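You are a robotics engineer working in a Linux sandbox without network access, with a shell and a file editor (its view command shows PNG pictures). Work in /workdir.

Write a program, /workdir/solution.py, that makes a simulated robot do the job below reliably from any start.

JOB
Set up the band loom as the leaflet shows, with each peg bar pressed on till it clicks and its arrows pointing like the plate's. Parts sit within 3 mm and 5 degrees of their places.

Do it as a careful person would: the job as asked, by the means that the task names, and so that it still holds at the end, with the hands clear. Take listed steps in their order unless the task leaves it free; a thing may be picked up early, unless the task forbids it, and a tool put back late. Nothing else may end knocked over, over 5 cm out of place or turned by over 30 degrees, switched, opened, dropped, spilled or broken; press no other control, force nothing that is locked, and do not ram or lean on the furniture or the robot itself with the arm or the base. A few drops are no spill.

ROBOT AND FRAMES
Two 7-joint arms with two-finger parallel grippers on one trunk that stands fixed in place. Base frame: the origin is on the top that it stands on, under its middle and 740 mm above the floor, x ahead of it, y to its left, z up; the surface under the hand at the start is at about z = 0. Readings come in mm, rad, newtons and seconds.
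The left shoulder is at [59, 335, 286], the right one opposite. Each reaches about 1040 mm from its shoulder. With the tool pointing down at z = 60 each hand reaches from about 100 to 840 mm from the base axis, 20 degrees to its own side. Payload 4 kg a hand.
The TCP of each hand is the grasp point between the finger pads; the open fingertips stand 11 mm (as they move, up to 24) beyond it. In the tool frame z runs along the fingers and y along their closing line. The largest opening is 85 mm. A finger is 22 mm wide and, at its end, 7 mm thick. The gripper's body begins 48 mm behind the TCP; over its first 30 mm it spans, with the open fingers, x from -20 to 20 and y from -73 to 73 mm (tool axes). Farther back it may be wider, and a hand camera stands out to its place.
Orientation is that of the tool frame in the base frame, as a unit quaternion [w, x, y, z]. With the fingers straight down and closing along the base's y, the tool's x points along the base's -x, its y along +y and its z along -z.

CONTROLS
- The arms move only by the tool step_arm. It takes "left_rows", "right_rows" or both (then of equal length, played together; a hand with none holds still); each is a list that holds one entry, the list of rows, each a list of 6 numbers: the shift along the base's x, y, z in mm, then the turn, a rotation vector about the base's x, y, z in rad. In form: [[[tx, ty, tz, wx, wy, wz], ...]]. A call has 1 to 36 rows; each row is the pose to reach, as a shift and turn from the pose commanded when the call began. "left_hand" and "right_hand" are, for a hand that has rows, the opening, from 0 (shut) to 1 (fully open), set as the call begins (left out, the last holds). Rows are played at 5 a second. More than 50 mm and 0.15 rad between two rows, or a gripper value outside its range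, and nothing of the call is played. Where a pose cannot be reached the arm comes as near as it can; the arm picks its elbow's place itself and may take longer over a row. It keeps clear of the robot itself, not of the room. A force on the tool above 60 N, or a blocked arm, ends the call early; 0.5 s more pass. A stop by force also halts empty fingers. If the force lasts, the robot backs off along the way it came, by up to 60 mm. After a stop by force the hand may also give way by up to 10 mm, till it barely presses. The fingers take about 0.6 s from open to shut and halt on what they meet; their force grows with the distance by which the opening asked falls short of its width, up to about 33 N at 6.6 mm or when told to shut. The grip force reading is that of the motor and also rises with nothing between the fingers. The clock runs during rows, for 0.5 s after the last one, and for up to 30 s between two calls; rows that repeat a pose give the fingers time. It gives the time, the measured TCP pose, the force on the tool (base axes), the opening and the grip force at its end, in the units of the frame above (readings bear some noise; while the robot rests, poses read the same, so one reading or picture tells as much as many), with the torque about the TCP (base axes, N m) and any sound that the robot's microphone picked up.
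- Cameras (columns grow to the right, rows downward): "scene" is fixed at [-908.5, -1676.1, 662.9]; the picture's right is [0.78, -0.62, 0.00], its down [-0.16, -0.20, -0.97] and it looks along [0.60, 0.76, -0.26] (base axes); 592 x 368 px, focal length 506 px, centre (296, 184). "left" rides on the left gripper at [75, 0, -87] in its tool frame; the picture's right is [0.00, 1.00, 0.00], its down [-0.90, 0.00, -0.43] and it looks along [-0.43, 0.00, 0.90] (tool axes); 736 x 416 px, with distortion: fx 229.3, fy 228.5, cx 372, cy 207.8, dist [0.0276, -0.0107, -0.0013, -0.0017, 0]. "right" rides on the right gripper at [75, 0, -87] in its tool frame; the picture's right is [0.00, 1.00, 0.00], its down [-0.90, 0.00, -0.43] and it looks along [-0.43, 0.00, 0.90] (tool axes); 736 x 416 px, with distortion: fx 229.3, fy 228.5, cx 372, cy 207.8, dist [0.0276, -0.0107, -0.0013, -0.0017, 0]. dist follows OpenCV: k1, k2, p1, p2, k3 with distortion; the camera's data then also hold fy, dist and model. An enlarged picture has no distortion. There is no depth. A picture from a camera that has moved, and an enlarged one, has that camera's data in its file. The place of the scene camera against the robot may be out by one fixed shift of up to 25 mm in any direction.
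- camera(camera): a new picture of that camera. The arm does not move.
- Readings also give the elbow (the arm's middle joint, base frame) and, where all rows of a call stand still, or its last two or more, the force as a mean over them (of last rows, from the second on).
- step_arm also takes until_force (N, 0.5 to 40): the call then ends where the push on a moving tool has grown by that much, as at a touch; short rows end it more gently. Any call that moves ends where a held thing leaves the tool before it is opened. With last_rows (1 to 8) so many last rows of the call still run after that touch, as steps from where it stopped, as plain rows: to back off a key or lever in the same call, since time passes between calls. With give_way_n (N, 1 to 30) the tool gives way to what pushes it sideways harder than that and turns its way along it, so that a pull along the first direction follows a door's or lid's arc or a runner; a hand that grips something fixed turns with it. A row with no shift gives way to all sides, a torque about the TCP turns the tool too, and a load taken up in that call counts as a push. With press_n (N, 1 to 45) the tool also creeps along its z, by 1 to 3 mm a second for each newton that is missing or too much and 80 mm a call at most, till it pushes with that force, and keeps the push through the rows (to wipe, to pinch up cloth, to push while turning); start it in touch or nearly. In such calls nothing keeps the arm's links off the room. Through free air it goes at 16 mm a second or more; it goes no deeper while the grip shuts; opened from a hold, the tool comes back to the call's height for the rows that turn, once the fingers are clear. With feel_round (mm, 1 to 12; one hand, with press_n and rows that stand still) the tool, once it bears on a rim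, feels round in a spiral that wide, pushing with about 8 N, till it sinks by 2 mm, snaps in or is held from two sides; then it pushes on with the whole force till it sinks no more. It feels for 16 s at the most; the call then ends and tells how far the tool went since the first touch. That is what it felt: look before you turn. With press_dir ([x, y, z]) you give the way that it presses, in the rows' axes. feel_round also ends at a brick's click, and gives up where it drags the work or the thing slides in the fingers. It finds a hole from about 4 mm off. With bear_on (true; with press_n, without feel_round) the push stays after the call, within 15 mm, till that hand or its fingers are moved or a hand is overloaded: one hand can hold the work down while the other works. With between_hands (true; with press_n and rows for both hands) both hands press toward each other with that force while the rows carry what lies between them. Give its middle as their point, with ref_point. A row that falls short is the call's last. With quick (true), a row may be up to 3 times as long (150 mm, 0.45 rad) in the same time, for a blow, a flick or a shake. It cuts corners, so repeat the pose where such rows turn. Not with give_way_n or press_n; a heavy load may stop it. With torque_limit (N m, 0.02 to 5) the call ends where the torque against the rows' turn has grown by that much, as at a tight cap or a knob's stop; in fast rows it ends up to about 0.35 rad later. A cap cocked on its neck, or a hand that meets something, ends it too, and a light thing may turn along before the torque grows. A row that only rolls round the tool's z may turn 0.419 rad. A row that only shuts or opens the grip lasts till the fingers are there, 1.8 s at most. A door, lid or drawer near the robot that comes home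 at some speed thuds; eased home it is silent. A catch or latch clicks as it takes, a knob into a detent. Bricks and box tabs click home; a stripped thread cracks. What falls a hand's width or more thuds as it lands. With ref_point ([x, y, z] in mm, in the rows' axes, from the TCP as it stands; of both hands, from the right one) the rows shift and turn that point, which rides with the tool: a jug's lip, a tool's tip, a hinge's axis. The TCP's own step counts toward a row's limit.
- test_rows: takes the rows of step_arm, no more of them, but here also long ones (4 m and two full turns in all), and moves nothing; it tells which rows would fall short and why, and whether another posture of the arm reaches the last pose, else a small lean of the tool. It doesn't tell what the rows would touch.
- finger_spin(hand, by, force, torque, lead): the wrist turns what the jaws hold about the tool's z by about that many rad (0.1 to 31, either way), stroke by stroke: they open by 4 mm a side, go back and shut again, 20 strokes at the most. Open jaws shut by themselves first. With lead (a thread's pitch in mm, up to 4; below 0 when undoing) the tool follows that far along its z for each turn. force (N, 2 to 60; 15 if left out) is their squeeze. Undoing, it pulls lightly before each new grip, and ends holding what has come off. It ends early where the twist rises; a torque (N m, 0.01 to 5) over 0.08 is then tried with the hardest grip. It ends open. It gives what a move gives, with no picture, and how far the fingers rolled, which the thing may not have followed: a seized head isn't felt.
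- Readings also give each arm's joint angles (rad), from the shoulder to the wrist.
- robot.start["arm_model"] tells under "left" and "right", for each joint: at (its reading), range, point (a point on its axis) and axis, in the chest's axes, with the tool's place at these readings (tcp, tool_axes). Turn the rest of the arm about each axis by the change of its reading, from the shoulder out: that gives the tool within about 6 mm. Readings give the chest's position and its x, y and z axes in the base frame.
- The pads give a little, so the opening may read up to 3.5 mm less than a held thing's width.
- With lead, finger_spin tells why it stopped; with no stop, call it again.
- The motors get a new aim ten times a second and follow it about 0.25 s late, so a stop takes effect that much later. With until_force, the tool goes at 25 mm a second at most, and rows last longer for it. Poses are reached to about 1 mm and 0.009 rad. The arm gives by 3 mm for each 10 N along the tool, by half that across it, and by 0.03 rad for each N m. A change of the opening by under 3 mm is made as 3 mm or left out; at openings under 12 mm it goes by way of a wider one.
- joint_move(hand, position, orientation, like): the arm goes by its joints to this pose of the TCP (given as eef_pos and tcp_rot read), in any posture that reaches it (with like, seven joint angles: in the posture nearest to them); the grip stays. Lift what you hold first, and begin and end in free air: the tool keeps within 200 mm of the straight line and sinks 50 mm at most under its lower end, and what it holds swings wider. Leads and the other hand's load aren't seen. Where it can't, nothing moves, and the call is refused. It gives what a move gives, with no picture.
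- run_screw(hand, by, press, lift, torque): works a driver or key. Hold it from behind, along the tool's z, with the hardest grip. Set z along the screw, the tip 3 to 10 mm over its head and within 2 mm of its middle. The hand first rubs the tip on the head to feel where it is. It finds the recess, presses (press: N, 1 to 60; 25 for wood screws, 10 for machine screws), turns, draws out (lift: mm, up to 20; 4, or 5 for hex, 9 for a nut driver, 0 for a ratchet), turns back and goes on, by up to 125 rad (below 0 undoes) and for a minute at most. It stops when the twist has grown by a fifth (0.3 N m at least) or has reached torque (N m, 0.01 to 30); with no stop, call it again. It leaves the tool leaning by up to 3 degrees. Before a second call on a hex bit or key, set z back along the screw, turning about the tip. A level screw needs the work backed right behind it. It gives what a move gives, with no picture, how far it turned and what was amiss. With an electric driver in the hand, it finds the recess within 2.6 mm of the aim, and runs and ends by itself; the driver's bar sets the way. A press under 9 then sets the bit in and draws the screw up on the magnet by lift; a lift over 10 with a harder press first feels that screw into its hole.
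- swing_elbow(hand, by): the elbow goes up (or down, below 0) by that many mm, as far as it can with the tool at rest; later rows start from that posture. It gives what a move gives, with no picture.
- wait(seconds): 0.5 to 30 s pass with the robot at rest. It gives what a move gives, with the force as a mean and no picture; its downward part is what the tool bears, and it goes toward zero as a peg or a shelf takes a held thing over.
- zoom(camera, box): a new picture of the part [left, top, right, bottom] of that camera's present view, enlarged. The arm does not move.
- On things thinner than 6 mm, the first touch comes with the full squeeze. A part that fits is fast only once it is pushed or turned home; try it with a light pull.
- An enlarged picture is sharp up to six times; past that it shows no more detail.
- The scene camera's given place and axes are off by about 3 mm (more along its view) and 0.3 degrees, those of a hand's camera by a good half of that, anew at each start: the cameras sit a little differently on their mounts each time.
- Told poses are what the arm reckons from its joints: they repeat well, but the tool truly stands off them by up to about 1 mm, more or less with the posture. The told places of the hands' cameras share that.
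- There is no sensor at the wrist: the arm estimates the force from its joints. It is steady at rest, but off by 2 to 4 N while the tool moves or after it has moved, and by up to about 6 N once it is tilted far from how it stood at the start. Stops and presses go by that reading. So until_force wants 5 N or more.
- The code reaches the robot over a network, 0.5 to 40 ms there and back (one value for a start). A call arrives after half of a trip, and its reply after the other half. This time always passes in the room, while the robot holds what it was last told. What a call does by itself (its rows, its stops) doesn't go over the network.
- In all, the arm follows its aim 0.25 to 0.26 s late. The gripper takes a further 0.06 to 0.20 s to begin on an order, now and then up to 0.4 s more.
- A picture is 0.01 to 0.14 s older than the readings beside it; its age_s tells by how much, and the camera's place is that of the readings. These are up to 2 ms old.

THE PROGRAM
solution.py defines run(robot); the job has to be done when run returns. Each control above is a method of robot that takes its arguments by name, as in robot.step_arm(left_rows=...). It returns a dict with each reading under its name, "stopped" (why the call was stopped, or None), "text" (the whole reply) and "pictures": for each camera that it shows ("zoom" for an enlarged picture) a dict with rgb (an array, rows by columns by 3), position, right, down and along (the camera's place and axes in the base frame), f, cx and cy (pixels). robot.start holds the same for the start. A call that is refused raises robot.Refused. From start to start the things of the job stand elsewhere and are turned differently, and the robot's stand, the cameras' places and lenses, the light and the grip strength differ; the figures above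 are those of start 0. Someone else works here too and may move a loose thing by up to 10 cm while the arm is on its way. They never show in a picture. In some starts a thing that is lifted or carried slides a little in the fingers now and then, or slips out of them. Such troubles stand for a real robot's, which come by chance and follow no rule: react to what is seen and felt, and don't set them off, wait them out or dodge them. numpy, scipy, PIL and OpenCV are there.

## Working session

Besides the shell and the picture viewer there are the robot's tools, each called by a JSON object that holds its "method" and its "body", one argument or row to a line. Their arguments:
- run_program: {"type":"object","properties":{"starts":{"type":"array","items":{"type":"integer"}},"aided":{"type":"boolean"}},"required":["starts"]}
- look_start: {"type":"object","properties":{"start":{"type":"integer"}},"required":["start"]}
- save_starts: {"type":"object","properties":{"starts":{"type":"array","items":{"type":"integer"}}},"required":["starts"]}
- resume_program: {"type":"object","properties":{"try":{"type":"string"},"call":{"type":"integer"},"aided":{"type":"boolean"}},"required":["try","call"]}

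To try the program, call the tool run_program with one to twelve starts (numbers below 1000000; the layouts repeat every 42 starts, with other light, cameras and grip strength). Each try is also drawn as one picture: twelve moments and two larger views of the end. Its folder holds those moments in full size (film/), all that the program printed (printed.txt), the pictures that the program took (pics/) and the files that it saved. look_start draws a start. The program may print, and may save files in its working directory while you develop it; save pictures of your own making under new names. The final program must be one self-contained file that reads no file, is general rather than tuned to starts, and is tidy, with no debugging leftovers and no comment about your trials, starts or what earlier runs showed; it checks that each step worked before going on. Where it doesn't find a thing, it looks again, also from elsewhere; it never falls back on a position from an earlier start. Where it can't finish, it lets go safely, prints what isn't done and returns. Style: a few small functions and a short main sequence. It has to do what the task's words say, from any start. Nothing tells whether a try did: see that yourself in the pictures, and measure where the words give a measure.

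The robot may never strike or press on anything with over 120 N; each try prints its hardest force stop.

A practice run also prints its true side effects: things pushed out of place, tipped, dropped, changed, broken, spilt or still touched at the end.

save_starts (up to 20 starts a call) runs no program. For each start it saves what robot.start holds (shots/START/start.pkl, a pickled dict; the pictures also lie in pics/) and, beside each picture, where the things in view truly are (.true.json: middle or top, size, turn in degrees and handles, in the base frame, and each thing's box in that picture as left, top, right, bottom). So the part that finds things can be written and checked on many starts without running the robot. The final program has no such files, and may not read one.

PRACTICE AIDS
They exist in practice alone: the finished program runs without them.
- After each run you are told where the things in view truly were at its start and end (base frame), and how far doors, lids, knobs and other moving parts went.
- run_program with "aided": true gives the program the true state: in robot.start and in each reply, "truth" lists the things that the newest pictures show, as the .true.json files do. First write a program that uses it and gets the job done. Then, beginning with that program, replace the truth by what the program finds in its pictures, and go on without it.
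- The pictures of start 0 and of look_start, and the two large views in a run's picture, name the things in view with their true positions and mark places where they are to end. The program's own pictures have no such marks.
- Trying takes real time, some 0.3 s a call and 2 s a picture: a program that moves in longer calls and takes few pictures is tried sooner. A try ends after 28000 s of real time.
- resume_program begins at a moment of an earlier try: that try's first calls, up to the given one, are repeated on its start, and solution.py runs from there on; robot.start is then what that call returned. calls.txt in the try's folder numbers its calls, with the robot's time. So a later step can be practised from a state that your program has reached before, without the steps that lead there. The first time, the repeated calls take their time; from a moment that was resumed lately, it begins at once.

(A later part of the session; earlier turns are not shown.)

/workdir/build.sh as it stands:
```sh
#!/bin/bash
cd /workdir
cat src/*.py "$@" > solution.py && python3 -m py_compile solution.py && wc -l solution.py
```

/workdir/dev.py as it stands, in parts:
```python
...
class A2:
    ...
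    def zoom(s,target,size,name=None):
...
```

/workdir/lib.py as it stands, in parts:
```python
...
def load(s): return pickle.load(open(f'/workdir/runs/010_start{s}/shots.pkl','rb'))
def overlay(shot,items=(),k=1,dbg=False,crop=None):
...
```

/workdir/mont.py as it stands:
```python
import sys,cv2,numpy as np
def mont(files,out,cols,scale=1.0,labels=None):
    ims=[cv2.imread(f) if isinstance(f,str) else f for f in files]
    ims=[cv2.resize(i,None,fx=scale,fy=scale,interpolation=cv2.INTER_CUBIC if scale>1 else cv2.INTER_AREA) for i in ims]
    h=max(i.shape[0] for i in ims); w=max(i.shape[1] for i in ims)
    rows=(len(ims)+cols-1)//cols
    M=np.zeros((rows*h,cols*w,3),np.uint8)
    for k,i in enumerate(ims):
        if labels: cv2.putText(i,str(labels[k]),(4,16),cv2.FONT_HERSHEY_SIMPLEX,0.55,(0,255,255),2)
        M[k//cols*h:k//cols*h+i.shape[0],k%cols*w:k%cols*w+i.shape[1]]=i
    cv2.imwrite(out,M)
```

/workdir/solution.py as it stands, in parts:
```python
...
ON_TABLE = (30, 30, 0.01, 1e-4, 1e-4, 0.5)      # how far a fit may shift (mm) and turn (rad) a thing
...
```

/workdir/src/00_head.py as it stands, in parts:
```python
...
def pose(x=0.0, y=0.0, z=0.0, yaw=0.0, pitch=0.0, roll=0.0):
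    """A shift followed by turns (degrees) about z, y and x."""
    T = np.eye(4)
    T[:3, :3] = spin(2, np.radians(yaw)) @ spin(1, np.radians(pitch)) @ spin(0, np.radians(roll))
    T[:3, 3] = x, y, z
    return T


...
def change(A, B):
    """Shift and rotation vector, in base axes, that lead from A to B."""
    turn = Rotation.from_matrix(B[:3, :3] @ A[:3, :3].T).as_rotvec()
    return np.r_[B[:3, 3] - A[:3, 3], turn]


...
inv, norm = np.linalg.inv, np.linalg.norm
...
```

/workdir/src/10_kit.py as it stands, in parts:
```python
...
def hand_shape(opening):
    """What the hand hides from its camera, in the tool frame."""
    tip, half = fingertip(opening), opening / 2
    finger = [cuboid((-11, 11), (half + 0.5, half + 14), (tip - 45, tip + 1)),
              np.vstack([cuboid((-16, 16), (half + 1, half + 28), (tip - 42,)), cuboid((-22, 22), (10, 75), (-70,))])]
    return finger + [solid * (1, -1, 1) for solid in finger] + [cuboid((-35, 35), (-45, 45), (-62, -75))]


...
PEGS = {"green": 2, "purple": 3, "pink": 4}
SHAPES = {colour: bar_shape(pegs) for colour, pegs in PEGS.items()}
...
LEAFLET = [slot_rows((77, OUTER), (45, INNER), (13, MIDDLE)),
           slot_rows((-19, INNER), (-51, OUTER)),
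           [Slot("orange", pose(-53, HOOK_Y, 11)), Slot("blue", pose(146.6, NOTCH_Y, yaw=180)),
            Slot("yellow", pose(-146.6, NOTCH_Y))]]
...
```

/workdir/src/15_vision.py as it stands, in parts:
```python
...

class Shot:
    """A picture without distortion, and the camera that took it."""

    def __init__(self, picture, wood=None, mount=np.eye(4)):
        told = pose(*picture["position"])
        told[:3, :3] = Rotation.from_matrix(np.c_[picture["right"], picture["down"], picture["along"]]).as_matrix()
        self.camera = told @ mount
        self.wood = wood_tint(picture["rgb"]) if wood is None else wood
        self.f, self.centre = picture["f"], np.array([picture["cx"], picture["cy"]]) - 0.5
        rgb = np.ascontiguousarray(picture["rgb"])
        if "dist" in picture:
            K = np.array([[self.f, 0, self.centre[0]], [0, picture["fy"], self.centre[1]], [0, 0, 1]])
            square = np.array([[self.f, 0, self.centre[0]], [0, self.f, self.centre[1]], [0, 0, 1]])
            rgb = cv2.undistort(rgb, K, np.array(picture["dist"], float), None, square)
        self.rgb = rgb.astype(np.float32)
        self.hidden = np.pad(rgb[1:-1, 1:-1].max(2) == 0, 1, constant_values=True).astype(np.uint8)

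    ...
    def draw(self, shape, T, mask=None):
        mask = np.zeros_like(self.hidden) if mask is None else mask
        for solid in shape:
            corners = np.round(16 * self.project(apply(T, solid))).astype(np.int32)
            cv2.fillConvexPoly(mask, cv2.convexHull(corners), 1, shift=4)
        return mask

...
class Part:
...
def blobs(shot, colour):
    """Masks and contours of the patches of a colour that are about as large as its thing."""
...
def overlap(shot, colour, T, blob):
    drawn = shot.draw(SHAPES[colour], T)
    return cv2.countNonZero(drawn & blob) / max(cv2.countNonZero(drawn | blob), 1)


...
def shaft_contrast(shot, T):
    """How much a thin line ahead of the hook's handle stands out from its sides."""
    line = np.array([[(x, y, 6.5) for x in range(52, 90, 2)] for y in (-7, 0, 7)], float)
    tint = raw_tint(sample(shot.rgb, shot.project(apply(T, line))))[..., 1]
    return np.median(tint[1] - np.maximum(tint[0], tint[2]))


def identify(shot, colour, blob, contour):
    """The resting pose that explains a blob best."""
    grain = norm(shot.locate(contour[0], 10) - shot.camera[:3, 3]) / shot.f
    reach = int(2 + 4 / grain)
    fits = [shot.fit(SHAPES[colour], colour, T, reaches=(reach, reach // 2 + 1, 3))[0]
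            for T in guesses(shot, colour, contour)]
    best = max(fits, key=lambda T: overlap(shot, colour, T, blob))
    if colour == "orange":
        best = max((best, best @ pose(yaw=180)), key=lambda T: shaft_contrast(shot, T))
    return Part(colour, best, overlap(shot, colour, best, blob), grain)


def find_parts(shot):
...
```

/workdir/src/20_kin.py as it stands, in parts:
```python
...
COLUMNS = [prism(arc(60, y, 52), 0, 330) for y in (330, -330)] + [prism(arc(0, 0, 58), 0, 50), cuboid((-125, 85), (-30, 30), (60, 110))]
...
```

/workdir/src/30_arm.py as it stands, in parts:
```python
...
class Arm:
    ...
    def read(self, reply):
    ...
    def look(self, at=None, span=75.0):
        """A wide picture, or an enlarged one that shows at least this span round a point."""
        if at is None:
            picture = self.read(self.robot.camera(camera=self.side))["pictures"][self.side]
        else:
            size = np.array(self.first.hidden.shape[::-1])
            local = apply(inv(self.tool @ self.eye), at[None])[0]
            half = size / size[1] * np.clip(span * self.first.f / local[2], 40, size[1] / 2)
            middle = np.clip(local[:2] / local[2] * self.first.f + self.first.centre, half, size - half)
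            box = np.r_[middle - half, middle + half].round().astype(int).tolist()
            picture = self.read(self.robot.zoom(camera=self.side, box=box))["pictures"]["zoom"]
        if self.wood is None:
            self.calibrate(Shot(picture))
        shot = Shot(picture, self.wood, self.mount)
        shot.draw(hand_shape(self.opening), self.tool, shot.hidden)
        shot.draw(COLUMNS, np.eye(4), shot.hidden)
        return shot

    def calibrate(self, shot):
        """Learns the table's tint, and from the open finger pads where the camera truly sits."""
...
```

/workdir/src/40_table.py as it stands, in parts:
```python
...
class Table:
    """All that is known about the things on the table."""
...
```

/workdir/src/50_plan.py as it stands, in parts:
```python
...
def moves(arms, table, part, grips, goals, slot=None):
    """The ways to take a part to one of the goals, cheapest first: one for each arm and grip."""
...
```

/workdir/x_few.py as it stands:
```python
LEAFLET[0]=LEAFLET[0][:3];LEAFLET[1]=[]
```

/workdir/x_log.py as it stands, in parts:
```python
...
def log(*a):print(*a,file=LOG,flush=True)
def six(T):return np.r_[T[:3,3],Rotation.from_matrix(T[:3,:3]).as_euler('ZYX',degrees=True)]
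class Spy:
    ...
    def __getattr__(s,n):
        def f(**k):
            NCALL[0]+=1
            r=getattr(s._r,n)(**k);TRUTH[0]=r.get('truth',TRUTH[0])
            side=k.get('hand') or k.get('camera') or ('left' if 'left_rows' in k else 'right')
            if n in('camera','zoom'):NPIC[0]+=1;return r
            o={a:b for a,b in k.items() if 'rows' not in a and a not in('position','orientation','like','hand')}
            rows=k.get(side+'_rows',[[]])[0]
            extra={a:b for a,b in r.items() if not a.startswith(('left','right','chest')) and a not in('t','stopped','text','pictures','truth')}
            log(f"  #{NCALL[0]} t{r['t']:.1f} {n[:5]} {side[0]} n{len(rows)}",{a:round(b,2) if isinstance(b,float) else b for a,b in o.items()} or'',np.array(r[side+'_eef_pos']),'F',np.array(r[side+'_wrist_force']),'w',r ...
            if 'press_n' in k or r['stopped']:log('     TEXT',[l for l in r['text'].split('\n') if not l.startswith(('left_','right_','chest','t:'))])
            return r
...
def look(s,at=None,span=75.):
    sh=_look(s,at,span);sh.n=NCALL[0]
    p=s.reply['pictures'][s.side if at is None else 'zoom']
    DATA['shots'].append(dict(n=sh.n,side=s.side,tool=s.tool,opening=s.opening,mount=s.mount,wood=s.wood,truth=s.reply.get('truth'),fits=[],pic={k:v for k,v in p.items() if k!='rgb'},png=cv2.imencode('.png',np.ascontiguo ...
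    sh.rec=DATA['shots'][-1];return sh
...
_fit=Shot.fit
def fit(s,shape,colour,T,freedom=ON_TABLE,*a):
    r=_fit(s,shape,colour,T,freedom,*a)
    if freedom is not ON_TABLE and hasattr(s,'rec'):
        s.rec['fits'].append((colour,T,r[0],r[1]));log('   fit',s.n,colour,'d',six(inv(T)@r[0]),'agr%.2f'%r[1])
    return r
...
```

```bash
cd /workdir && cat > ed.py <<'E'
import os;os.chdir('/workdir')
def sub(f,a,b,n=1):
    f=f if '.' in f else [p for p in __import__('glob').glob('src/%s_*.py'%f)][0]
    s=open(f).read();assert a in s,(f,a);assert n==0 or s.count(a)==n,(f,a,s.count(a));open(f,'w').write(s.replace(a,b))
E
python3 - <<'E'
from ed import *
sub('30','self.read(self.robot.camera(camera=self.side))["pictures"]','self.robot.camera(camera=self.side)["pictures"]')
sub('30','self.read(self.robot.zoom(camera=self.side, box=box))["pictures"]','self.robot.zoom(camera=self.side, box=box)["pictures"]')
sub('x_log.py',"if n in('camera','zoom'):NPIC[0]+=1;return r","if n in('camera','zoom'):NPIC[0]=r;return r")
sub('x_log.py',"p=s.reply['pictures'][s.side if at is None else 'zoom']","p=NPIC[0]['pictures'][s.side if at is None else 'zoom'];log('   pic',sh.n,'told-vs-tool',six(inv(s.tool)@sh.camera@inv(s.mount)@inv(s.eye)))")
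sub('x_log.py',"truth=s.reply.get('truth')","truth=NPIC[0].get('truth')")
E
./build.sh x_few.py x_log.py
```

```text
1272 solution.py
```

{"method": "run_program", "body": {
  "starts": [5],
  "aided": true
}}

```text
start 5: the program ran to its end; ended at 4 s after 3 calls; force stops 0; side effects: none; picture: runs/012_start5/film.png
truly, at the start (base frame, mm): loom plate middle [375.0, 0.0, 11.0], turned -90.0 degrees; band cup middle [558.0, 356.0, 13.0], turned 94.0 degrees; band cup middle [331.0, -264.0, 13.0], turned -165.0 degrees; band hook middle [211.0, -194.0, 7.0], turned 94.0 degrees; short peg bar middle [216.0, -42.0, 8.0], turned -59.0 degrees; long peg bar middle [498.0, -284.0, 8.0], turned 49.0 degrees; short peg bar middle [327.0, -350.0, 8.0], turned 177.0 degrees; medium peg bar middle [402.0, -197.0, 8.0], turned 172.0 degrees; medium peg bar middle [176.0, -390.0, 8.0], turned 172.0 degrees; medium peg bar middle [585.0, 273.0, 8.0], turned 111.0 degrees; long peg bar middle [446.0, -398.0, 8.0], turned -6.0 degrees; short peg bar middle [259.0, -346.0, 8.0], turned 138.0 degrees; long peg bar middle [386.0, 226.0, 8.0], turned 164.0 degrees; medium peg bar middle [142.0, -15.0, 8.0], turned -45.0 degrees; medium peg bar middle [334.0, 430.0, 8.0], turned -39.0 degrees; medium peg bar middle [430.0, 295.0, 8.0], turned 134.0 degrees
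truly, at the end (base frame, mm): loom plate middle [375.0, 0.0, 11.0], turned -90.0 degrees; band cup middle [558.0, 356.0, 13.0], turned 94.0 degrees; band cup middle [331.0, -264.0, 13.0], turned -165.0 degrees; band hook middle [211.0, -194.0, 7.0], turned 94.0 degrees; short peg bar middle [216.0, -42.0, 8.0], turned -59.0 degrees; long peg bar middle [498.0, -284.0, 8.0], turned 49.0 degrees; short peg bar middle [327.0, -350.0, 8.0], turned 177.0 degrees; medium peg bar middle [402.0, -197.0, 8.0], turned 172.0 degrees; medium peg bar middle [176.0, -390.0, 8.0], turned 172.0 degrees; medium peg bar middle [585.0, 273.0, 8.0], turned 111.0 degrees; long peg bar middle [446.0, -398.0, 8.0], turned -6.0 degrees; short peg bar middle [259.0, -346.0, 8.0], turned 138.0 degrees; long peg bar middle [386.0, 226.0, 8.0], turned 164.0 degrees; medium peg bar middle [142.0, -15.0, 8.0], turned -45.0 degrees; medium peg bar middle [334.0, 430.0, 8.0], turned -39.0 degrees; medium peg bar middle [430.0, 295.0, 8.0], turned 134.0 degrees
EXC TypeError("fit() got an unexpected keyword argument 'reaches'")
```

```bash
cd /workdir && cut -c1-260 runs/012_start5/log.txt | head -120
```

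```text
  #1 t3.9 joint l n0  [370.3 329.4 329.8] F [ 1.7  0.3 -0.4] w 85.1 0.0  
   pic 2 told-vs-tool [ 0.79 -0.07 -0.21 -0.04  0.04 -0.03]
   pic 3 told-vs-tool [ 0.71 -0.11 -0.19 -0.1   0.06 -0.01]
Traceback (most recent call last):
  File "solution.py", line 1269, in run
    try:_run(Spy(robot))
        ~~~~^^^^^^^^^^^^
  File "solution.py", line 1202, in run
    survey(arms, table)
    ~~~~~~^^^^^^^^^^^^^
  File "solution.py", line 1233, in f
    t=time.process_time();r=g(*a,**k);log(name,show(a,r),'cpu%.1f'%(time.process_time()-t));return r
                            ~^^^^^^^^
  File "solution.py", line 1092, in survey
    shots.append(look_round(arm, table))
                 ~~~~~~~~~~^^^^^^^^^^^^
  File "solution.py", line 1075, in look_round
    table.note(arm.look(place, 110))
    ~~~~~~~~~~^^^^^^^^^^^^^^^^^^^^^^
  File "solution.py", line 1251, in note
    old={p:p.pose for p in s.loose};r=_note(s,shot)
                                      ~~~~~^^^^^^^^
  File "solution.py", line 809, in note
    for found in find_parts(shot):
                 ~~~~~~~~~~^^^^^^
  File "solution.py", line 405, in find_parts
    found = [identify(shot, colour, blob, contour) for colour in STOCK for blob, contour in blobs(shot, colour)
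             ~~~~~~~~^^^^^^^^^^^^^^^^^^^^^^^^^^^^^
  File "solution.py", line 394, in identify
    fits = [shot.fit(SHAPES[colour], colour, T, reaches=(reach, reach // 2 + 1, 3))[0]
            ~~~~~~~~^^^^^^^^^^^^^^^^^^^^^^^^^^^^^^^^^^^^^^^^^^^^^^^^^^^^^^^^^^^^^^^
TypeError: fit() got an unexpected keyword argument 'reaches'
```

```bash
cd /workdir && python3 - <<'E'
from ed import *
sub('x_log.py',"freedom=ON_TABLE,*a):\n    r=_fit(s,shape,colour,T,freedom,*a)","freedom=ON_TABLE,*a,**k):\n    r=_fit(s,shape,colour,T,freedom,*a,**k)")
E
./build.sh x_few.py x_log.py; python3 -m pyflakes solution.py 2>&1 | head
```

```text
1272 solution.py
python3.13: No module named pyflakes
```

{"method": "run_program", "body": {
  "starts": [5],
  "aided": true
}}

```text
start 5: the program ran to its end; ended at 9 s after 17 calls; force stops 0; side effects: none; picture: runs/013_start5/film.png
truly, at the start (base frame, mm): loom plate middle [375.0, 0.0, 11.0], turned -90.0 degrees; band cup middle [558.0, 356.0, 13.0], turned 94.0 degrees; band cup middle [331.0, -264.0, 13.0], turned -165.0 degrees; band hook middle [211.0, -194.0, 7.0], turned 94.0 degrees; short peg bar middle [216.0, -42.0, 8.0], turned -59.0 degrees; long peg bar middle [498.0, -284.0, 8.0], turned 49.0 degrees; short peg bar middle [327.0, -350.0, 8.0], turned 177.0 degrees; medium peg bar middle [402.0, -197.0, 8.0], turned 172.0 degrees; medium peg bar middle [176.0, -390.0, 8.0], turned 172.0 degrees; medium peg bar middle [585.0, 273.0, 8.0], turned 111.0 degrees; long peg bar middle [446.0, -398.0, 8.0], turned -6.0 degrees; short peg bar middle [259.0, -346.0, 8.0], turned 138.0 degrees; long peg bar middle [386.0, 226.0, 8.0], turned 164.0 degrees; medium peg bar middle [142.0, -15.0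, 8.0], turned -45.0 degrees; medium peg bar middle [334.0, 430.0, 8.0], turned -39.0 degrees; medium peg bar middle [430.0, 295.0, 8.0], turned 134.0 degrees
truly, at the end (base frame, mm): loom plate middle [375.0, 0.0, 11.0], turned -90.0 degrees; band cup middle [558.0, 356.0, 13.0], turned 94.0 degrees; band cup middle [331.0, -264.0, 13.0], turned -165.0 degrees; band hook middle [211.0, -194.0, 7.0], turned 94.0 degrees; short peg bar middle [216.0, -42.0, 8.0], turned -59.0 degrees; long peg bar middle [498.0, -284.0, 8.0], turned 49.0 degrees; short peg bar middle [327.0, -350.0, 8.0], turned 177.0 degrees; medium peg bar middle [402.0, -197.0, 8.0], turned 172.0 degrees; medium peg bar middle [176.0, -390.0, 8.0], turned 172.0 degrees; medium peg bar middle [585.0, 273.0, 8.0], turned 111.0 degrees; long peg bar middle [446.0, -398.0, 8.0], turned -6.0 degrees; short peg bar middle [259.0, -346.0, 8.0], turned 138.0 degrees; long peg bar middle [386.0, 226.0, 8.0], turned 164.0 degrees; medium peg bar middle [142.0, -15.0, 8.0], turned -45.0 degrees; medium peg bar middle [334.0, 430.0, 8.0], turned -39.0 degrees; medium peg bar middle [430.0, 295.0, 8.0], turned 134.0 degrees
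EXC TypeError("can't multiply sequence by non-int of type 'numpy.bool'")
```

```bash
cd /workdir && cut -c1-260 runs/013_start5/log.txt | head -120
```

```text
  #1 t3.9 joint l n0  [370.3 329.4 329.8] F [ 1.7  0.3 -0.4] w 85.1 0.0  
   pic 2 told-vs-tool [ 0.79 -0.07 -0.21 -0.04  0.04 -0.03]
   pic 3 told-vs-tool [ 0.61 -0.1  -0.19 -0.11  0.06 -0.01]
   note 3 [('green', [134.0, 281.0], 0.92, 'new'), ('pink', [251.0, 237.0], 0.94, 'new')] 
   pic 4 told-vs-tool [ 0.62 -0.11 -0.29 -0.11  0.06 -0.01]
   note 4 [('green', [134.0, 281.0], 0.91, [0.3, 0.0]), ('green', [140.0, 182.0], 0.91, 'new'), ('pink', [250.0, 237.0], 0.93, [0.2, 0.0])] 
   pic 5 told-vs-tool [ 0.61 -0.03 -0.3  -0.1   0.05 -0.  ]
   note 5 [('pink', [386.0, 225.0], 0.92, 'new'), ('pink', [250.0, 237.0], 0.93, [0.4, 180.0]), ('purple', [429.0, 295.0], 0.93, 'new')] 
   pic 6 told-vs-tool [ 0.61 -0.05 -0.3  -0.09  0.05  0.  ]
   note 6 [('purple', [333.0, 429.0], 0.9, 'new')] 
   pic 7 told-vs-tool [ 0.6  -0.07 -0.3  -0.08  0.05  0.01]
   note 7 [('purple', [429.0, 295.0], 0.93, [0.4, 180.0]), ('purple', [583.0, 272.0], 0.94, 'new')] 
   pic 8 told-vs-tool [ 0.6  -0.08 -0.4  -0.08  0.05  0.01]
   note 8 [('purple', [429.0, 295.0], 0.94, [0.0, 0.0]), ('yellow', [556.0, 355.0], 0.93, 'new')] 
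  #9 t8.1 joint r n0  [ 369.5 -330.2  329.6] F [0.1 0.2 0.2] w 85.1 0.1  
   pic 10 told-vs-tool [-0.14  0.83  0.05 -0.06 -0.04 -0.11]
   pic 11 told-vs-tool [-0.16  0.87 -0.07 -0.09 -0.06 -0.11]
   note 11 [('green', [328.0, -351.0], 0.85, 'new'), ('green', [259.0, -347.0], 0.85, 'new'), ('pink', [446.0, -399.0], 0.94, 'new'), ('purple', [177.0, -391.0], 0.85, 'new')] 
   pic 12 told-vs-tool [-0.08  1.    0.02 -0.13 -0.07 -0.09]
   note 12 [] 
   pic 13 told-vs-tool [ 0.01  1.01  0.01 -0.15 -0.07 -0.08]
   note 13 [] 
   pic 14 told-vs-tool [ 0.01  1.01  0.11 -0.16 -0.07 -0.07]
   note 14 [('green', [328.0, -350.0], 0.85, [0.2, 0.1]), ('pink', [498.0, -286.0], 0.93, 'new')] 
   pic 15 told-vs-tool [ 0.01  1.1   0.11 -0.16 -0.07 -0.07]
   note 15 [('pink', [498.0, -286.0], 0.92, [0.1, 0.1]), ('purple', [403.0, -198.0], 0.93, 'new'), ('blue', [332.0, -264.0], 0.94, 'new')] 
   pic 16 told-vs-tool [ 0.01  1.1   0.11 -0.16 -0.07 -0.07]
   note 16 [] 
   pic 17 told-vs-tool [ 0.01  1.1   0.11 -0.16 -0.07 -0.07]
   note 17 [('orange', [215.0, -222.0], 0.94, 'new'), ('blue', [332.0, -264.0], 0.94, [0.1, 0.1])] 
Traceback (most recent call last):
  File "solution.py", line 1269, in run
    try:_run(Spy(robot))
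        ~~~~^^^^^^^^^^^^
  File "solution.py", line 1202, in run
    survey(arms, table)
    ~~~~~~^^^^^^^^^^^^^
  File "solution.py", line 1233, in f
    t=time.process_time();r=g(*a,**k);log(name,show(a,r),'cpu%.1f'%(time.process_time()-t));return r
                            ~^^^^^^^^
  File "solution.py", line 1094, in survey
    tour = [(right, -50), (left, 50)] + [(left, table.left_wall - 200)] * (table.left_wall > 630)
                                        ~~~~~~~~~~~~~~~~~~~~~~~~~~~~~~~~^~~~~~~~~~~~~~~~~~~~~~~~~
TypeError: can't multiply sequence by non-int of type 'numpy.bool'
```

```bash
cd /workdir && python3 - <<'E'
from ed import *
sub('60',"[(right, -50), (left, 50)] + [(left, table.left_wall - 200)] * (table.left_wall > 630)","[(right, -50), (left, 50)] + ([(left, table.left_wall - 200)] if table.left_wall > 630 else [])")
sub('30','''        if self.wood is None:
            self.calibrate(Shot(picture))
''','''        self.tool = camera_pose(picture) @ inv(self.eye)
        if self.wood is None:
            self.calibrate(Shot(picture))
''')
sub('15','''class Shot:
''','''def camera_pose(picture):
    T = pose(*picture["position"])
    T[:3, :3] = Rotation.from_matrix(np.c_[picture["right"], picture["down"], picture["along"]]).as_matrix()
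    return T


class Shot:
''')
sub('15','''        told = pose(*picture["position"])
        told[:3, :3] = Rotation.from_matrix(np.c_[picture["right"], picture["down"], picture["along"]]).as_matrix()
        self.camera = told @ mount
''','''        self.camera = camera_pose(picture) @ mount
''')
sub('15','''    if colour == "orange":
        best = max((best, best @ pose(yaw=180)), key=lambda T: shaft_contrast(shot, T))
''','''    if colour == "orange":
        best = max((best, best @ pose(yaw=180)), key=lambda T: shaft_contrast(shot, T))
    elif colour in PEGS:
        best = max((best, best @ pose(yaw=180)), key=lambda T: overlap(shot, colour, T, blob))
''')
sub('x_log.py',"log('   pic',sh.n,'told-vs-tool',six(inv(s.tool)@sh.camera@inv(s.mount)@inv(s.eye)))","d=change(s.aim,s.tool);log('   pic',sh.n,'err',d[:3],np.degrees(d[3:]))")
E
./build.sh x_few.py x_log.py
```

```text
1279 solution.py
```

{"method": "run_program", "body": {
  "starts": [5],
  "aided": true
}}

```text
start 5: the program ran to its end; ended at 138 s after 104 calls; force stops 0; side effects: none; picture: runs/014_start5/film.png
truly, at the start (base frame, mm): loom plate middle [375.0, 0.0, 11.0], turned -90.0 degrees; band cup middle [558.0, 356.0, 13.0], turned 94.0 degrees; band cup middle [331.0, -264.0, 13.0], turned -165.0 degrees; band hook middle [211.0, -194.0, 7.0], turned 94.0 degrees; short peg bar middle [216.0, -42.0, 8.0], turned -59.0 degrees; long peg bar middle [498.0, -284.0, 8.0], turned 49.0 degrees; short peg bar middle [327.0, -350.0, 8.0], turned 177.0 degrees; medium peg bar middle [402.0, -197.0, 8.0], turned 172.0 degrees; medium peg bar middle [176.0, -390.0, 8.0], turned 172.0 degrees; medium peg bar middle [585.0, 273.0, 8.0], turned 111.0 degrees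; long peg bar middle [446.0, -398.0, 8.0], turned -6.0 degrees; short peg bar middle [259.0, -346.0, 8.0], turned 138.0 degrees; long peg bar middle [386.0, 226.0, 8.0], turned 164.0 degrees; medium peg bar middle [142.0, -15.0, 8.0], turned -45.0 degrees; medium peg bar middle [334.0, 430.0, 8.0], turned -39.0 degrees; medium peg bar middle [430.0, 295.0, 8.0], turned 134.0 degrees
truly, at the end (base frame, mm): loom plate middle [375.0, -1.0, 11.0], turned -90.0 degrees; band cup middle [558.0, 356.0, 13.0], turned 94.0 degrees; band cup middle [331.0, -264.0, 13.0], turned -165.0 degrees; band hook middle [211.0, -194.0, 7.0], turned 94.0 degrees; short peg bar middle [452.0, 60.0, 22.0], turned -90.0 degrees; long peg bar middle [498.0, -284.0, 8.0], turned 49.0 degrees; short peg bar middle [327.0, -350.0, 8.0], turned 177.0 degrees; medium peg bar middle [402.0, -197.0, 8.0], turned 172.0 degrees; medium peg bar middle [176.0, -390.0, 8.0], turned 172.0 degrees; medium peg bar middle [585.0, 273.0, 8.0], turned 111.0 degrees; long peg bar middle [446.0, -398.0, 8.0], turned -6.0 degrees; short peg bar middle [259.0, -346.0, 8.0], turned 138.0 degrees; long peg bar middle [452.0, 0.0, 22.0], turned -90.0 degrees; medium peg bar middle [142.0, -15.0, 8.0], turned -45.0 degrees; medium peg bar middle [334.0, 430.0, 8.0], turned -39.0 degrees; medium peg bar middle [430.0, 295.0, 8.0], turned 134.0 degrees
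EXC Setback('part not seen')
```

```bash
cd /workdir && cut -c1-260 runs/014_start5/log.txt | sed -n '/^survey/,$p' | head -100
```

```text
survey (array([374.19,  -2.43,   0.  , -89.97,  -0.  ,   0.  ]), {}, 19, np.float64(545.0)) cpu3.8
== FLIP green left [228. -36.   8. 121.   0. -90.] -> [ 400. -332.    0. -180.    0.   -0.] tool [ 214.  -44.   27. -149.   30.  180.] cost2.7 filled 0 cpu4
  #25 t22.7 step_ l n9 {'left_hand': 0.6} [200.1 -52.3  85.1] F [0.6 0.2 2.4] w 51.2 0.0  
        err [-0.21  0.05 -0.34] [ 0.25 -0.14  0.25] q [-1.3  0.8 -0.4  1.8  0.8  1.2  0.4]
   pic 26 err [-0.19 -0.29 -0.28] [ 0.28 -0.09  0.22]
   note 26 [('green', [216.0, -42.0], 0.92, [1.4, 180.0])] 
== FLIP green left [227. -36.   8. -59.  -0.  90.] -> [ 400. -332.    0.    0.   -0.    0.] tool [ 212.  -45.   27. -149.   30. -180.] cost2.3 filled 0 cpu5
  #27 t23.6 step_ l n1 {'left_hand': 0.6} [199.  -52.6  85.6] F [ 0.2 -0.3  1.5] w 51.2 0.1  
        err [-0.03  0.18  0.16] [ 0.08  0.08 -0.24] q [-1.3  0.8 -0.4  1.8  0.8  1.2  0.4]
   pic 28 err [-0.19 -0.47  0.12] [ 0.13  0.   -0.11]
   note 28 [('green', [215.0, -42.0], 0.93, [0.7, 0.2])] 
  #29 t25.0 step_ l n4  [208.3 -45.8  41.9] F [ 0.9 -1.   3.2] w 51.2 0.0  
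        err [ 0.01  0.72 -0.08] [ 0.22 -0.03 -0.03] q [-1.3  0.8 -0.4  1.8  0.8  1.1  0.4]
  #30 t26.3 step_ l n4 {'until_force': 10} [212.3 -43.9  27.7] F [ 0.9 -0.8  2.5] w 51.2 0.1  
        err [0.68 0.61 0.21] [ 0.11 -0.03 -0.09] q [-1.3  0.9 -0.4  1.8  0.9  1.   0.4]
  #31 t27.4 step_ l n2 {'left_hand': 0.0} [212.3 -43.9  27.7] F [ 0.9 -1.   2.3] w 38.9 29.7  
        err [0.68 0.61 0.21] [ 0.11 -0.03 -0.09] q [-1.3  0.9 -0.4  1.8  0.9  1.   0.4]
  #32 t29.1 step_ l n6  [198.6 -52.8  85.7] F [ 0.3 -0.6  2.1] w 38.9 29.8  
        err [ 0.28 -0.27  0.26] [ 0.22 -0.03 -0.03] q [-1.3  0.8 -0.4  1.8  0.8  1.2  0.4]
  #33 t32.5 step_ l n14  [ 400.5 -304.8   85.9] F [ 1.1 -0.5  0.2] w 38.9 29.7  
        err [ 0.5  -0.05  0.46] [0.   0.13 0.13] q [-0.6  1.  -0.6  1.4  0.2  0.4  0.6]
  #34 t33.8 step_ l n4  [ 400.  -317.8   41.7] F [-0.2 -1.5 -0.3] w 38.9 29.9  
        err [ 0.17 -0.08 -0.1 ] [0.02 0.07 0.18] q [-0.7  1.1 -0.5  1.3  0.2  0.3  0.6]
  #35 t35.1 step_ l n4 {'until_force': 8} [ 399.5 -322.1   27.8] F [ 0.1 -2.9  0. ] w 38.9 29.7  
        err [-0.33  0.12  0.31] [0.02 0.07 0.18] q [-0.7  1.1 -0.5  1.3  0.2  0.3  0.6]
  #36 t36.2 step_ l n2 {'left_hand': 0.6} [ 400.1 -322.3   28.3] F [-0.1 -2.9  0.3] w 51.2 0.1  
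        err [ 0.27 -0.08  0.81] [0.02 0.07 0.18] q [-0.7  1.1 -0.5  1.3  0.2  0.3  0.6]
  #37 t38.0 step_ l n6  [ 400.  -303.7   85. ] F [ 1.  -1.2  1.3] w 51.2 0.0  
        err [0.16 0.52 0.27] [0.02 0.07 0.18] q [-0.6  1.  -0.6  1.4  0.2  0.4  0.5]
== SEAT green right [ 400. -332.    0.    0.   -0.    0.] -> [451.  58.   8. -90.  -0.   0.] tool [ 400. -332.   28.    0.   -0. -180.] cost2.5 filled 0 cpu5
  #38 t43.1 step_ l n22  [364.9 330.1 581. ] F [ 0.5 -0.2  0.2] w 51.2 0.0  
        err [-0.45  0.1   0.67] [-0.04 -0.13  0.28] q [ 0.4 -0.2 -0.3  1.1 -0.1  1.8  1.6]
  #39 t46.3 step_ r n13 {'right_hand': 0.35} [ 400.3 -332.1   87.5] F [0.5 0.2 0. ] w 30.4 0.2  
        err [ 0.3   0.33 -0.37] [-0.    0.11  0.11] q [ 0.1  0.4 -0.2  2.2  0.1  0.5 -0.2]
   pic 40 err [ 0.29 -0.65 -0.49] [-0.05  0.14  0.16]
   note 40 [('green', [400.0, -334.0], 0.93, [1.9, 0.2])] 
  #41 t48.5 step_ r n4  [ 400.6 -333.7   42.6] F [ 0.5 -0.1  0.6] w 30.4 0.0  
        err [ 0.37  0.62 -0.27] [-0.   -0.    0.03] q [ 0.1  0.6 -0.1  2.2  0.2  0.4 -0.2]
  #42 t49.6 step_ r n3 {'until_force': 10} [ 400.3 -333.9   28. ] F [-0.1  1.   0.9] w 30.4 0.1  
        err [0.07 0.42 0.13] [-0.   -0.    0.03] q [ 0.1  0.6 -0.1  2.2  0.2  0.3 -0.2]
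  #43 t50.8 step_ r n2 {'right_hand': 0.0} [ 400.4 -333.9   27.9] F [0.4 1.2 0.8] w 15.8 30.0  
        err [0.17 0.42 0.03] [-0.   -0.    0.03] q [ 0.1  0.6 -0.1  2.2  0.2  0.3 -0.2]
  #44 t52.5 step_ r n6  [ 399.9 -334.1   88.3] F [0.1 0.4 0.7] w 15.8 30.0  
        err [-0.33  0.22  0.43] [ 0.   -0.11  0.03] q [ 0.1  0.4 -0.2  2.2  0.1  0.5 -0.2]
  #45 t55.6 step_ r n12  [451.   58.1  96. ] F [0.1 0.  0.3] w 15.8 29.9  
        err [-0.15  0.49  0.13] [-0.32  0.16  0.13] q [ 1.1  0.8 -0.6  1.4  0.5  1.1  2. ]
   pic 46 err [-0.84 -0.    0.1 ] [-0.25  0.24  0.14]
   fit 46 green d [ 0.7  -0.41 -0.4  -0.39 -0.88 -0.03] agr0.93
   pic 47 err [-0.84  0.02  0.12] [-0.24  0.24  0.13]
   fit 47 plate d [-2.43  0.04  0.13 -0.17  0.03 -0.  ] agr0.96
  #48 t56.8 step_ r n3  [451.6  60.   64.6] F [0.5 0.  0.1] w 15.8 30.2  
        err [0.11 0.61 0.18] [-0.17 -0.05 -0.13] q [ 1.1  0.9 -0.6  1.5  0.6  1.   1.9]
   pic 49 err [-0.56  0.33  0.14] [-0.18 -0.01 -0.13]
   fit 49 green d [-0.03 -0.64 -0.37 -0.15  0.18  0.2 ] agr0.90
   pic 50 err [-0.66  0.21  0.02] [-0.19 -0.02 -0.12]
   fit 50 plate d [ 0.17 -0.1   0.1  -0.    0.02 -0.05] agr0.94
  #51 t57.9 step_ r n2  [451.3  59.6  64.2] F [ 0.   0.1 -0.3] w 15.8 29.4  
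        err [-0.18  0.59 -0.45] [-0.13 -0.33 -0.28] q [ 1.1  0.9 -0.6  1.5  0.6  1.   1.9]
  #52 t60.4 step_ r n10 {'until_force': 8} [451.6  59.7  38.1] F [-0.5 -0.4  3.1] w 15.8 29.8  
        err [0.12 0.69 1.45] [-0.13 -0.33 -0.28] q [ 1.1  0.9 -0.6  1.5  0.6  0.9  1.9]
  #53 t61.9 step_ r n5 {'press_n': 25} [451.8  60.   36.6] F [-6.  -5.7 25.4] w 15.8 30.1  {'heard': 'snap'}
     TEXT ["right joints allow a turn about the tool's z of: [1.396, -6.109]", 'heard: snap']
        err [ 0.32  0.99 -0.05] [-0.21 -0.09 -0.12] q [ 1.1  0.9 -0.6  1.5  0.6  0.9  1.9]
  #54 t63.9 step_ r n2 {'right_hand': 0.24} [451.3  59.4  36.5] F [-0.8 -0.2  0. ] w 20.5 0.1  
        err [-0.5 -0.6 -0.1] [-0.08 -0.08 -0.  ] q [ 1.1  0.9 -0.6  1.5  0.6  0.9  1.9]
  #55 t65.6 step_ r n6  [450.9  59.5  83.7] F [0.2 0.  0.9] w 20.5 0.0  
        err [ -1.03  -0.2  -12.9 ] [-0.   -0.    0.08] q [ 1.1  0.8 -0.6  1.4  0.5  1.   1.9]
   pic 56 err [-0.62 -0.02  0.07] [ 0.01  0.03 -0.01]
== FLIP pink left [382. 212.   8. 164.   0.  90.] -> [ 430.  390.   -0. -150.   -0.   -0.] tool [ 385.  224.   18. -106.  -20. -180.] cost2.8 filled 1 cpu6
  #57 t71.2 step_ r n24  [ 365.3 -330.4  580.1] F [ 2.7  1.2 -0.4] w 20.5 0.1  
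        err [-0.05 -0.4  -0.23] [-0.11 -0.38  0.11] q [ 0.4 -0.2 -0.2  1.2 -0.1  1.8 -1.5]
  #58 t74.5 step_ l n13 {'left_hand': 1.0} [388.3 234.4  77.6] F [ 2.5 -0.5  1.1] w 85.1 0.0  
        err [0.1  0.07 0.19] [-0.09 -0.18 -0.11] q [ 0.3  0.6 -0.3  2.1 -0.3  0.6  2.1]
   pic 59 err [ 0.18 -0.17  0.76] [-0.15 -0.06 -0.1 ]
   note 59 [('pink', [387.0, 226.0], 0.94, [2.0, 180.0])] 
== FLIP pink left [383. 214.   8. -16.   0. -90.] -> [430. 390.   0.  30.   0.  -0.] tool [ 387.  226.   18. -106.  -20.  180.] cost2.1 filled 1 cpu6
  #60 t75.5 step_ l n1 {'left_hand': 1.0} [390.1 236.4  77.9] F [ 2.3 -0.7  0.9] w 85.1 0.1  
        err [0.4  0.68 0.49] [-0.09 -0.18 -0.08] q [ 0.3  0.6 -0.3  2.1 -0.3  0.6  2.1]
   pic 61 err [ 0.65 -0.06  0.8 ] [-0.09 -0.1  -0.08]
   note 61 [('pink', [386.0, 226.0], 0.94, [0.5, 180.0])] 
== FLIP pink left [383. 213.   8. 164.  -0.  90.] -> [ 430.  390.   -0. -150.    0.   -0.] tool [ 386.  225.   18. -106.  -20. -180.] cost2.1 filled 1 cpu6
  #62 t76.5 step_ l n1 {'left_hand': 1.0} [388.9 235.5  77.7] F [ 1.9 -0.5  0.6] w 85.1 0.1  
        err [-0.4   0.12  0.29] [-0.16 -0.09  0.02] q [ 0.3  0.6 -0.3  2.1 -0.3  0.6  2.1]
   pic 63 err [-0.13 -0.64  0.79] [-0.1  -0.05  0.02]
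   note 63 [('pink', [386.0, 225.0], 0.95, [0.5, 0.0])] 
  #64 t78.1 step_ l n4  [386.3 227.4  32.9] F [ 2.3 -1.4  0.7] w 85.1 0.1  
        err [-0.47 -0.07 -0.19] [ 0.13  0.27 -0.04] q [ 0.2  0.7 -0.3  2.2 -0.3  0.4  2.1]
  #65 t79.4 step_ l n4 {'until_force': 10} [386.4 224.4  18.3] F [ 1.  -1.7  0.6] w 85.1 0.0  
        err [ 0.35 -0.57 -0.02] [ 0.13  0.27 -0.04] q [ 0.2  0.7 -0.3  2.2 -0.3  0.4  2.1]
  #66 t81.0 step_ l n2 {'left_hand': 0.0} [386.5 224.6  18.4] F [ 0.7 -1.8  0.6] w 78.9 29.6  
        err [ 0.45 -0.37  0.08] [ 0.13  0.27 -0.04] q [ 0.2  0.7 -0.3  2.2 -0.3  0.4  2.1]
  #67 t82.7 step_ l n6  [389.2 235.1  77.6] F [-0.1 -2.6 -0.5] w 78.9 29.9  
        err [0.26 0.12 0.19] [ 0.13  0.27 -0.04] q [ 0.3  0.6 -0.3  2.1 -0.3  0.6  2.1]
  #68 t85.8 step_ l n12  [443.9 367.4  76.2] F [ 0.8  0.2 -1.8] w 78.9 29.7  
        err [0.8  0.26 0.54] [0.09 0.15 0.13] q [-0.5  0.9  0.4  1.6  0.3  1.2  0.7]
  #69 t87.3 step_ l n4  [434.9 382.4  34.3] F [ 0.9 -0.2 -0.7] w 78.9 29.6  
        err [-0.18  0.21  0.39] [ 0.04  0.03 -0.09] q [-0.5  1.   0.4  1.7  0.3  1.1  0.6]
  #70 t88.6 step_ l n4 {'until_force': 8} [432.7 387.7  20.4] F [ 0.2  0.2 -2. ] w 78.9 29.7  
        err [0.53 0.56 0.34] [ 0.04  0.03 -0.09] q [-0.5  1.   0.4  1.7  0.3  1.1  0.6]
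  #71 t89.7 step_ l n2 {'left_hand': 1.0} [432.7 387.7  20.4] F [ 0.2  0.2 -1.6] w 85.1 0.0  
```

```bash
cd /workdir && cut -c1-220 runs/014_start5/log.txt | sed -n '/#71 /,$p' | grep -v '^        err' | head -70; ls runs/014_start5/pics | tail -30 | tr '\n' ' '
```

```text
  #71 t89.7 step_ l n2 {'left_hand': 1.0} [432.7 387.7  20.4] F [ 0.2  0.2 -1.6] w 85.1 0.0  
  #72 t91.4 step_ l n6  [444.5 367.4  76. ] F [ 0.7 -0.1  0.1] w 85.1 0.0  
== SEAT pink left [ 430.  390.   -0. -150.    0.   -0.] -> [451.  -0.   8. -90.   0.   0.] tool [ 430.  390.   28.   30.   -0. -180.] cost1.9 filled 1 cpu7
  #73 t94.8 step_ l n14 {'left_hand': 0.35} [430.7 390.3  88.5] F [ 0.1 -2.1  0.1] w 30.4 0.1  
   pic 74 err [1.86 0.42 0.77] [-0.29  0.27  0.15]
   note 74 [('pink', [434.0, 387.0], 0.96, [4.6, 0.3])] 
  #75 t96.2 step_ l n4  [433.5 387.8  42.6] F [ 2.3 -1.1  2.2] w 30.4 0.1  
  #76 t97.5 step_ l n4 {'until_force': 10} [433.9 387.6  27.9] F [1.  0.  0.6] w 30.4 0.2  
  #77 t98.8 step_ l n2 {'left_hand': 0.0} [433.9 387.6  27.9] F [1.  0.2 0.9] w 15.8 30.0  
  #78 t100.6 step_ l n6  [433.4 387.1  88.3] F [ 1.1 -1.3  0. ] w 15.8 29.7  
  #79 t103.8 step_ l n9  [451.9   0.4  96.8] F [ 0.5 -1.1  0.1] w 15.8 30.1  
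   pic 80 err [1.59 1.29 0.94] [-0.36 -0.06  0.12]
   fit 80 pink d [-0.16  0.52  0.09  0.11  1.02  0.54] agr0.87
   pic 81 err [1.59 1.29 0.94] [-0.36 -0.06  0.12]
   fit 81 plate d [ 0.16  1.93 -0.06  0.4   0.03  0.07] agr0.94
  #82 t105.7 step_ l n3  [452.9   1.7  64. ] F [-0.8 -0.8  1.9] w 15.8 30.0  
   pic 83 err [0.7  0.62 0.39] [-0.15 -0.15  0.1 ]
   fit 83 pink d [-0.18  0.98  0.1   0.16 -0.06 -0.03] agr0.81
   pic 84 err [0.69 0.72 0.39] [-0.15 -0.15  0.09]
   fit 84 plate d [ 0.72 -0.37  0.01 -0.17  0.08  0.  ] agr0.95
  #85 t106.8 step_ l n2  [453.2   0.3  64.9] F [-1.  -0.7  1.7] w 15.8 29.9  
  #86 t109.7 step_ l n10 {'until_force': 8} [452.3   0.6  38.6] F [-0.7 -0.4  2.7] w 15.8 29.4 stopped in row 10 (left hand): the force on the tool changed by as much as was asked; the commanded pose now lies on the row'
     TEXT ["left joints allow a turn about the tool's z of: [6.109, -1.571]", "stopped in row 10 (left hand): the force on the tool changed by as much as was asked; the commanded pose now lies on the row's line, as far a
  #87 t111.2 step_ l n5 {'press_n': 25} [452.7   0.6  36.6] F [-8.7  3.8 24.7] w 15.8 29.5  {'heard': 'snap'}
     TEXT ["left joints allow a turn about the tool's z of: [6.109, -1.745]", 'heard: snap']
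  #88 t112.8 step_ l n2 {'left_hand': 0.24} [452.5   1.   36.6] F [ 0.1 -1.1  2.1] w 20.5 0.1  
  #89 t114.5 step_ l n6  [453.6   1.1  86.4] F [ 1.1 -1.5 -0.7] w 20.5 0.1  
   pic 90 err [1.06 0.18 0.08] [-0.1  -0.04  0.04]
== SHIFT green right [ 149.  172.    8. -133.   -0.   90.] -> [ 199.  170.    8. -133.   -0.   90.] tool [146. 175.  25. 137.   0. 180.] cost1.3 filled 2 cpu8
  #91 t120.1 step_ l n24  [365.3 330.4 579.7] F [ 0.3 -1.5  1.4] w 20.5 0.0  
  #92 t124.8 step_ r n21 {'right_hand': 0.6} [145.9 174.6  83.6] F [0.9 0.6 1.1] w 51.2 0.1  
   pic 93 err [ 0.64 -0.77 -1.43] [-0.17 -0.31 -0.13]
   note 93 [('green', [141.0, 183.0], 0.89, [2.3, 0.0])] 
  #94 t126.4 step_ r n4  [148.  176.4  38.6] F [-0.9  0.7  1.1] w 51.2 0.1  
  #95 t127.7 step_ r n4 {'until_force': 10} [147.7 176.7  23.9] F [1.  0.8 0.4] w 51.2 0.1  
  #96 t129.0 step_ r n2 {'right_hand': 0.0} [147.7 176.6  23.9] F [1.  0.8 0.3] w 38.9 29.7  
  #97 t130.7 step_ r n6  [147.6 176.2  84.9] F [-0.4  0.8 -0.3] w 38.9 29.8  
  #98 t131.7 step_ r n2  [196.5 172.6  84.6] F [0.4 1.  0. ] w 38.9 29.5  
  #99 t133.0 step_ r n4  [197.  172.8  39.3] F [0.4 1.3 1. ] w 38.9 29.5  
  #100 t134.3 step_ r n4 {'until_force': 8} [196.4 172.8  23.7] F [0.5 0.2 1.1] w 38.9 30.2  
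  #101 t135.4 step_ r n2 {'right_hand': 0.6} [196.4 172.8  23.7] F [0.5 0.2 0.4] w 51.2 0.0  
  #102 t137.1 step_ r n6  [196.7 173.3  84.5] F [ 0.   1.4 -0.2] w 51.2 0.1  
== FLIP green right [ 199.  170.    8. -133.   -0.   90.] -> [130. 179.  -0. -90.   0.  -0.] tool [189. 180.  27. 137.  10. 180.] cost2.6 filled 2 cpu8
  #103 t138.2 step_ r n2 {'right_hand': 0.6} [185.6 182.9  85.6] F [0.9 2.3 1.2] w 51.2 0.0  
   pic 104 err [ 0.94 -0.51 -0.73] [ 0.33 -0.22  0.1 ]
   note 104 [] 
Traceback (most recent call last):
  File "solution.py", line 1276, in run
    try:_run(Spy(robot))
        ~~~~^^^^^^^^^^^^
  File "solution.py", line 1212, in run
    advance(arms, table, slot)
    ~~~~~~~^^^^^^^^^^^^^^^^^^^
  File "solution.py", line 1201, in advance
    if take(arms, table, part, move):
       ~~~~^^^^^^^^^^^^^^^^^^^^^^^^^
  File "solution.py", line 1272, in take
    return _take(arms,table,part,move)
  File "solution.py", line 1118, in take
    raise Setback("part not seen")
<run_path>.Setback: part not seen

056_right.json 056_right.png 058_zoom.json 058_zoom.png 059_right.json 059_right.png 066_zoom.json 066_zoom.png 070_zoom.json 070_zoom.png 072_zoom.json 072_zoom.png 075_zoom.json 075_zoom.png 089_zoom.json 089_zoom.png 096_zoom.json 096_zoom.png 097_left.json 097_left.png 099_zoom.json 099_zoom.png 100_left.json 100_left.png 108_zoom.json 108_zoom.png 112_zoom.json 112_zoom.png 125_zoom.json 125_zoom.png 
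```

View /workdir/runs/014_start5/film.png

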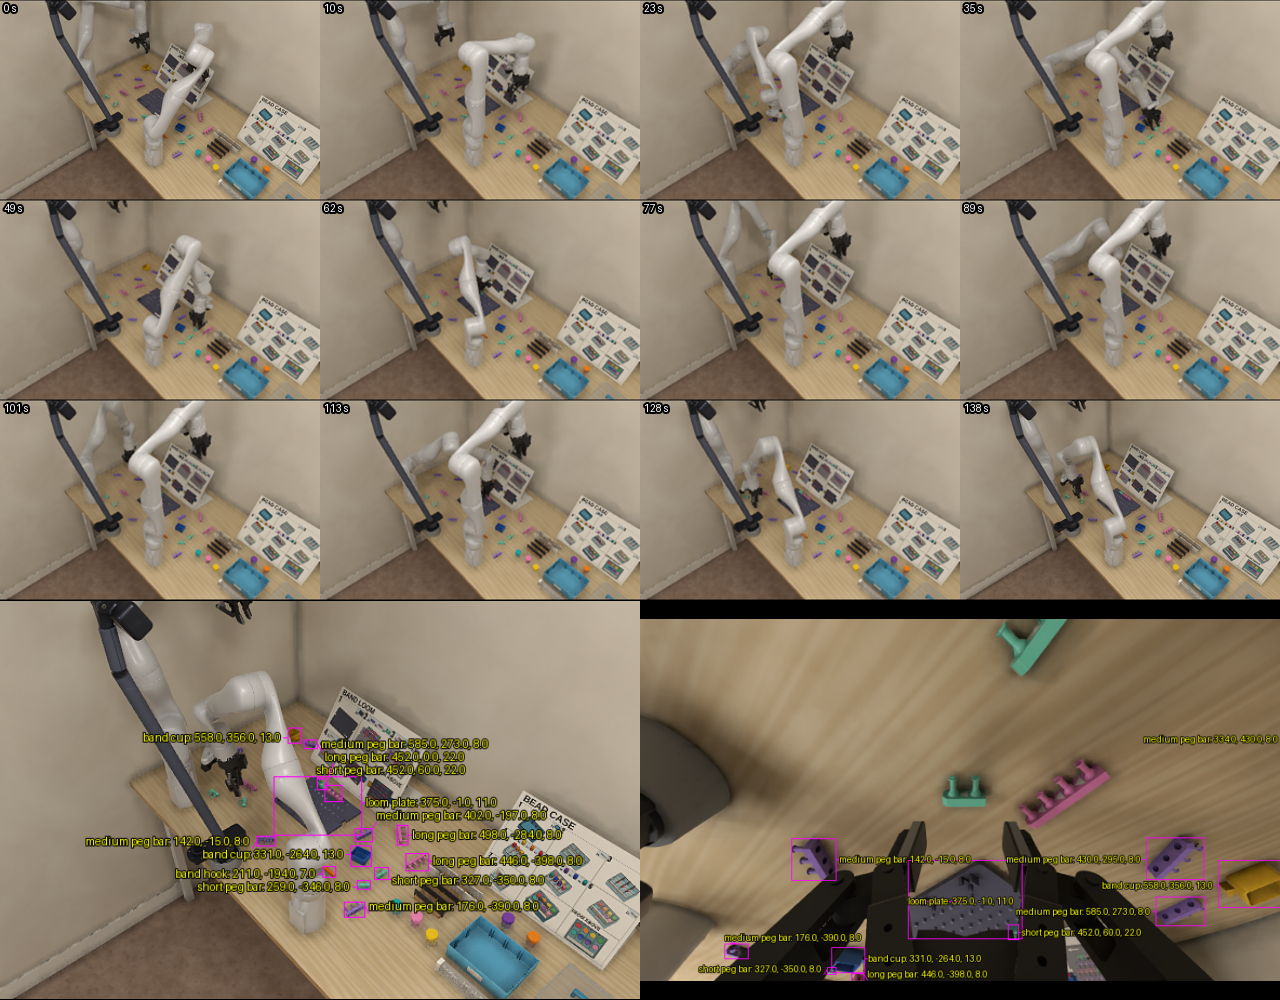

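```bash
cd /workdir
cat > rp.py <<'E'
from lib import *
class Run:
    def __init__(s,name):
        s.dir=glob.glob(f'/workdir/runs/{name}*')[0];s.D=pickle.load(open(s.dir+'/data.pkl','rb'));s.by={r['n']:r for r in s.D['shots']}
    def shot(s,n):
        r=s.by[n];p=dict(r['pic'],rgb=cv2.imdecode(r['png'],1));sh=Shot(p,r['wood'],r['mount'])
        sh.draw(hand_shape(r['opening']),r['tool'],sh.hidden);sh.draw(COLUMNS,np.eye(4),sh.hidden);sh.rec=r;sh.tool=r['tool'];return sh
    def view(s,n,k=1,hid=False):
        sh=s.shot(n);im=overlay(sh,[(SHAPES[c],T1) for c,T0,T1,q in sh.rec['fits']],k)
        if hid:cv2.drawContours(im,cv2.findContours(cv2.resize(sh.hidden,None,fx=k,fy=k),cv2.RETR_LIST,cv2.CHAIN_APPROX_NONE)[0],-1,(0,0,255),1)
        return im
    def table(s,n):
        d=pickle.loads([t for k,t in s.D['tables'] if k<=n][-1]);tb=Table()
        tb.room,tb.clutter,tb.plate,tb.left_wall=d['room'],d['clutter'],d['plate'],d['left_wall'];tb.loose=[Part(*p) for p in d['loose']];tb.filled=list(itertools.chain(*LEAFLET))[:d['filled']];tb.joints=d['joints'];return tb
def show(name,ns,cols=2,scale=1,hid=True,out='v/a.png'):
    R=Run(name);mont([R.view(n,1,hid) for n in ns],out,cols,scale,ns)
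E
python3 - <<'E'
from rp import *
show('014_start5',[104,63,74,83,84,90])
R=Run('014_start5');sh=R.shot(104)
for b,c in blobs(sh,'green'):
    p=identify(sh,'green',b,c);print(p.score,six(p.pose))
E
```

```text
(no output)
```

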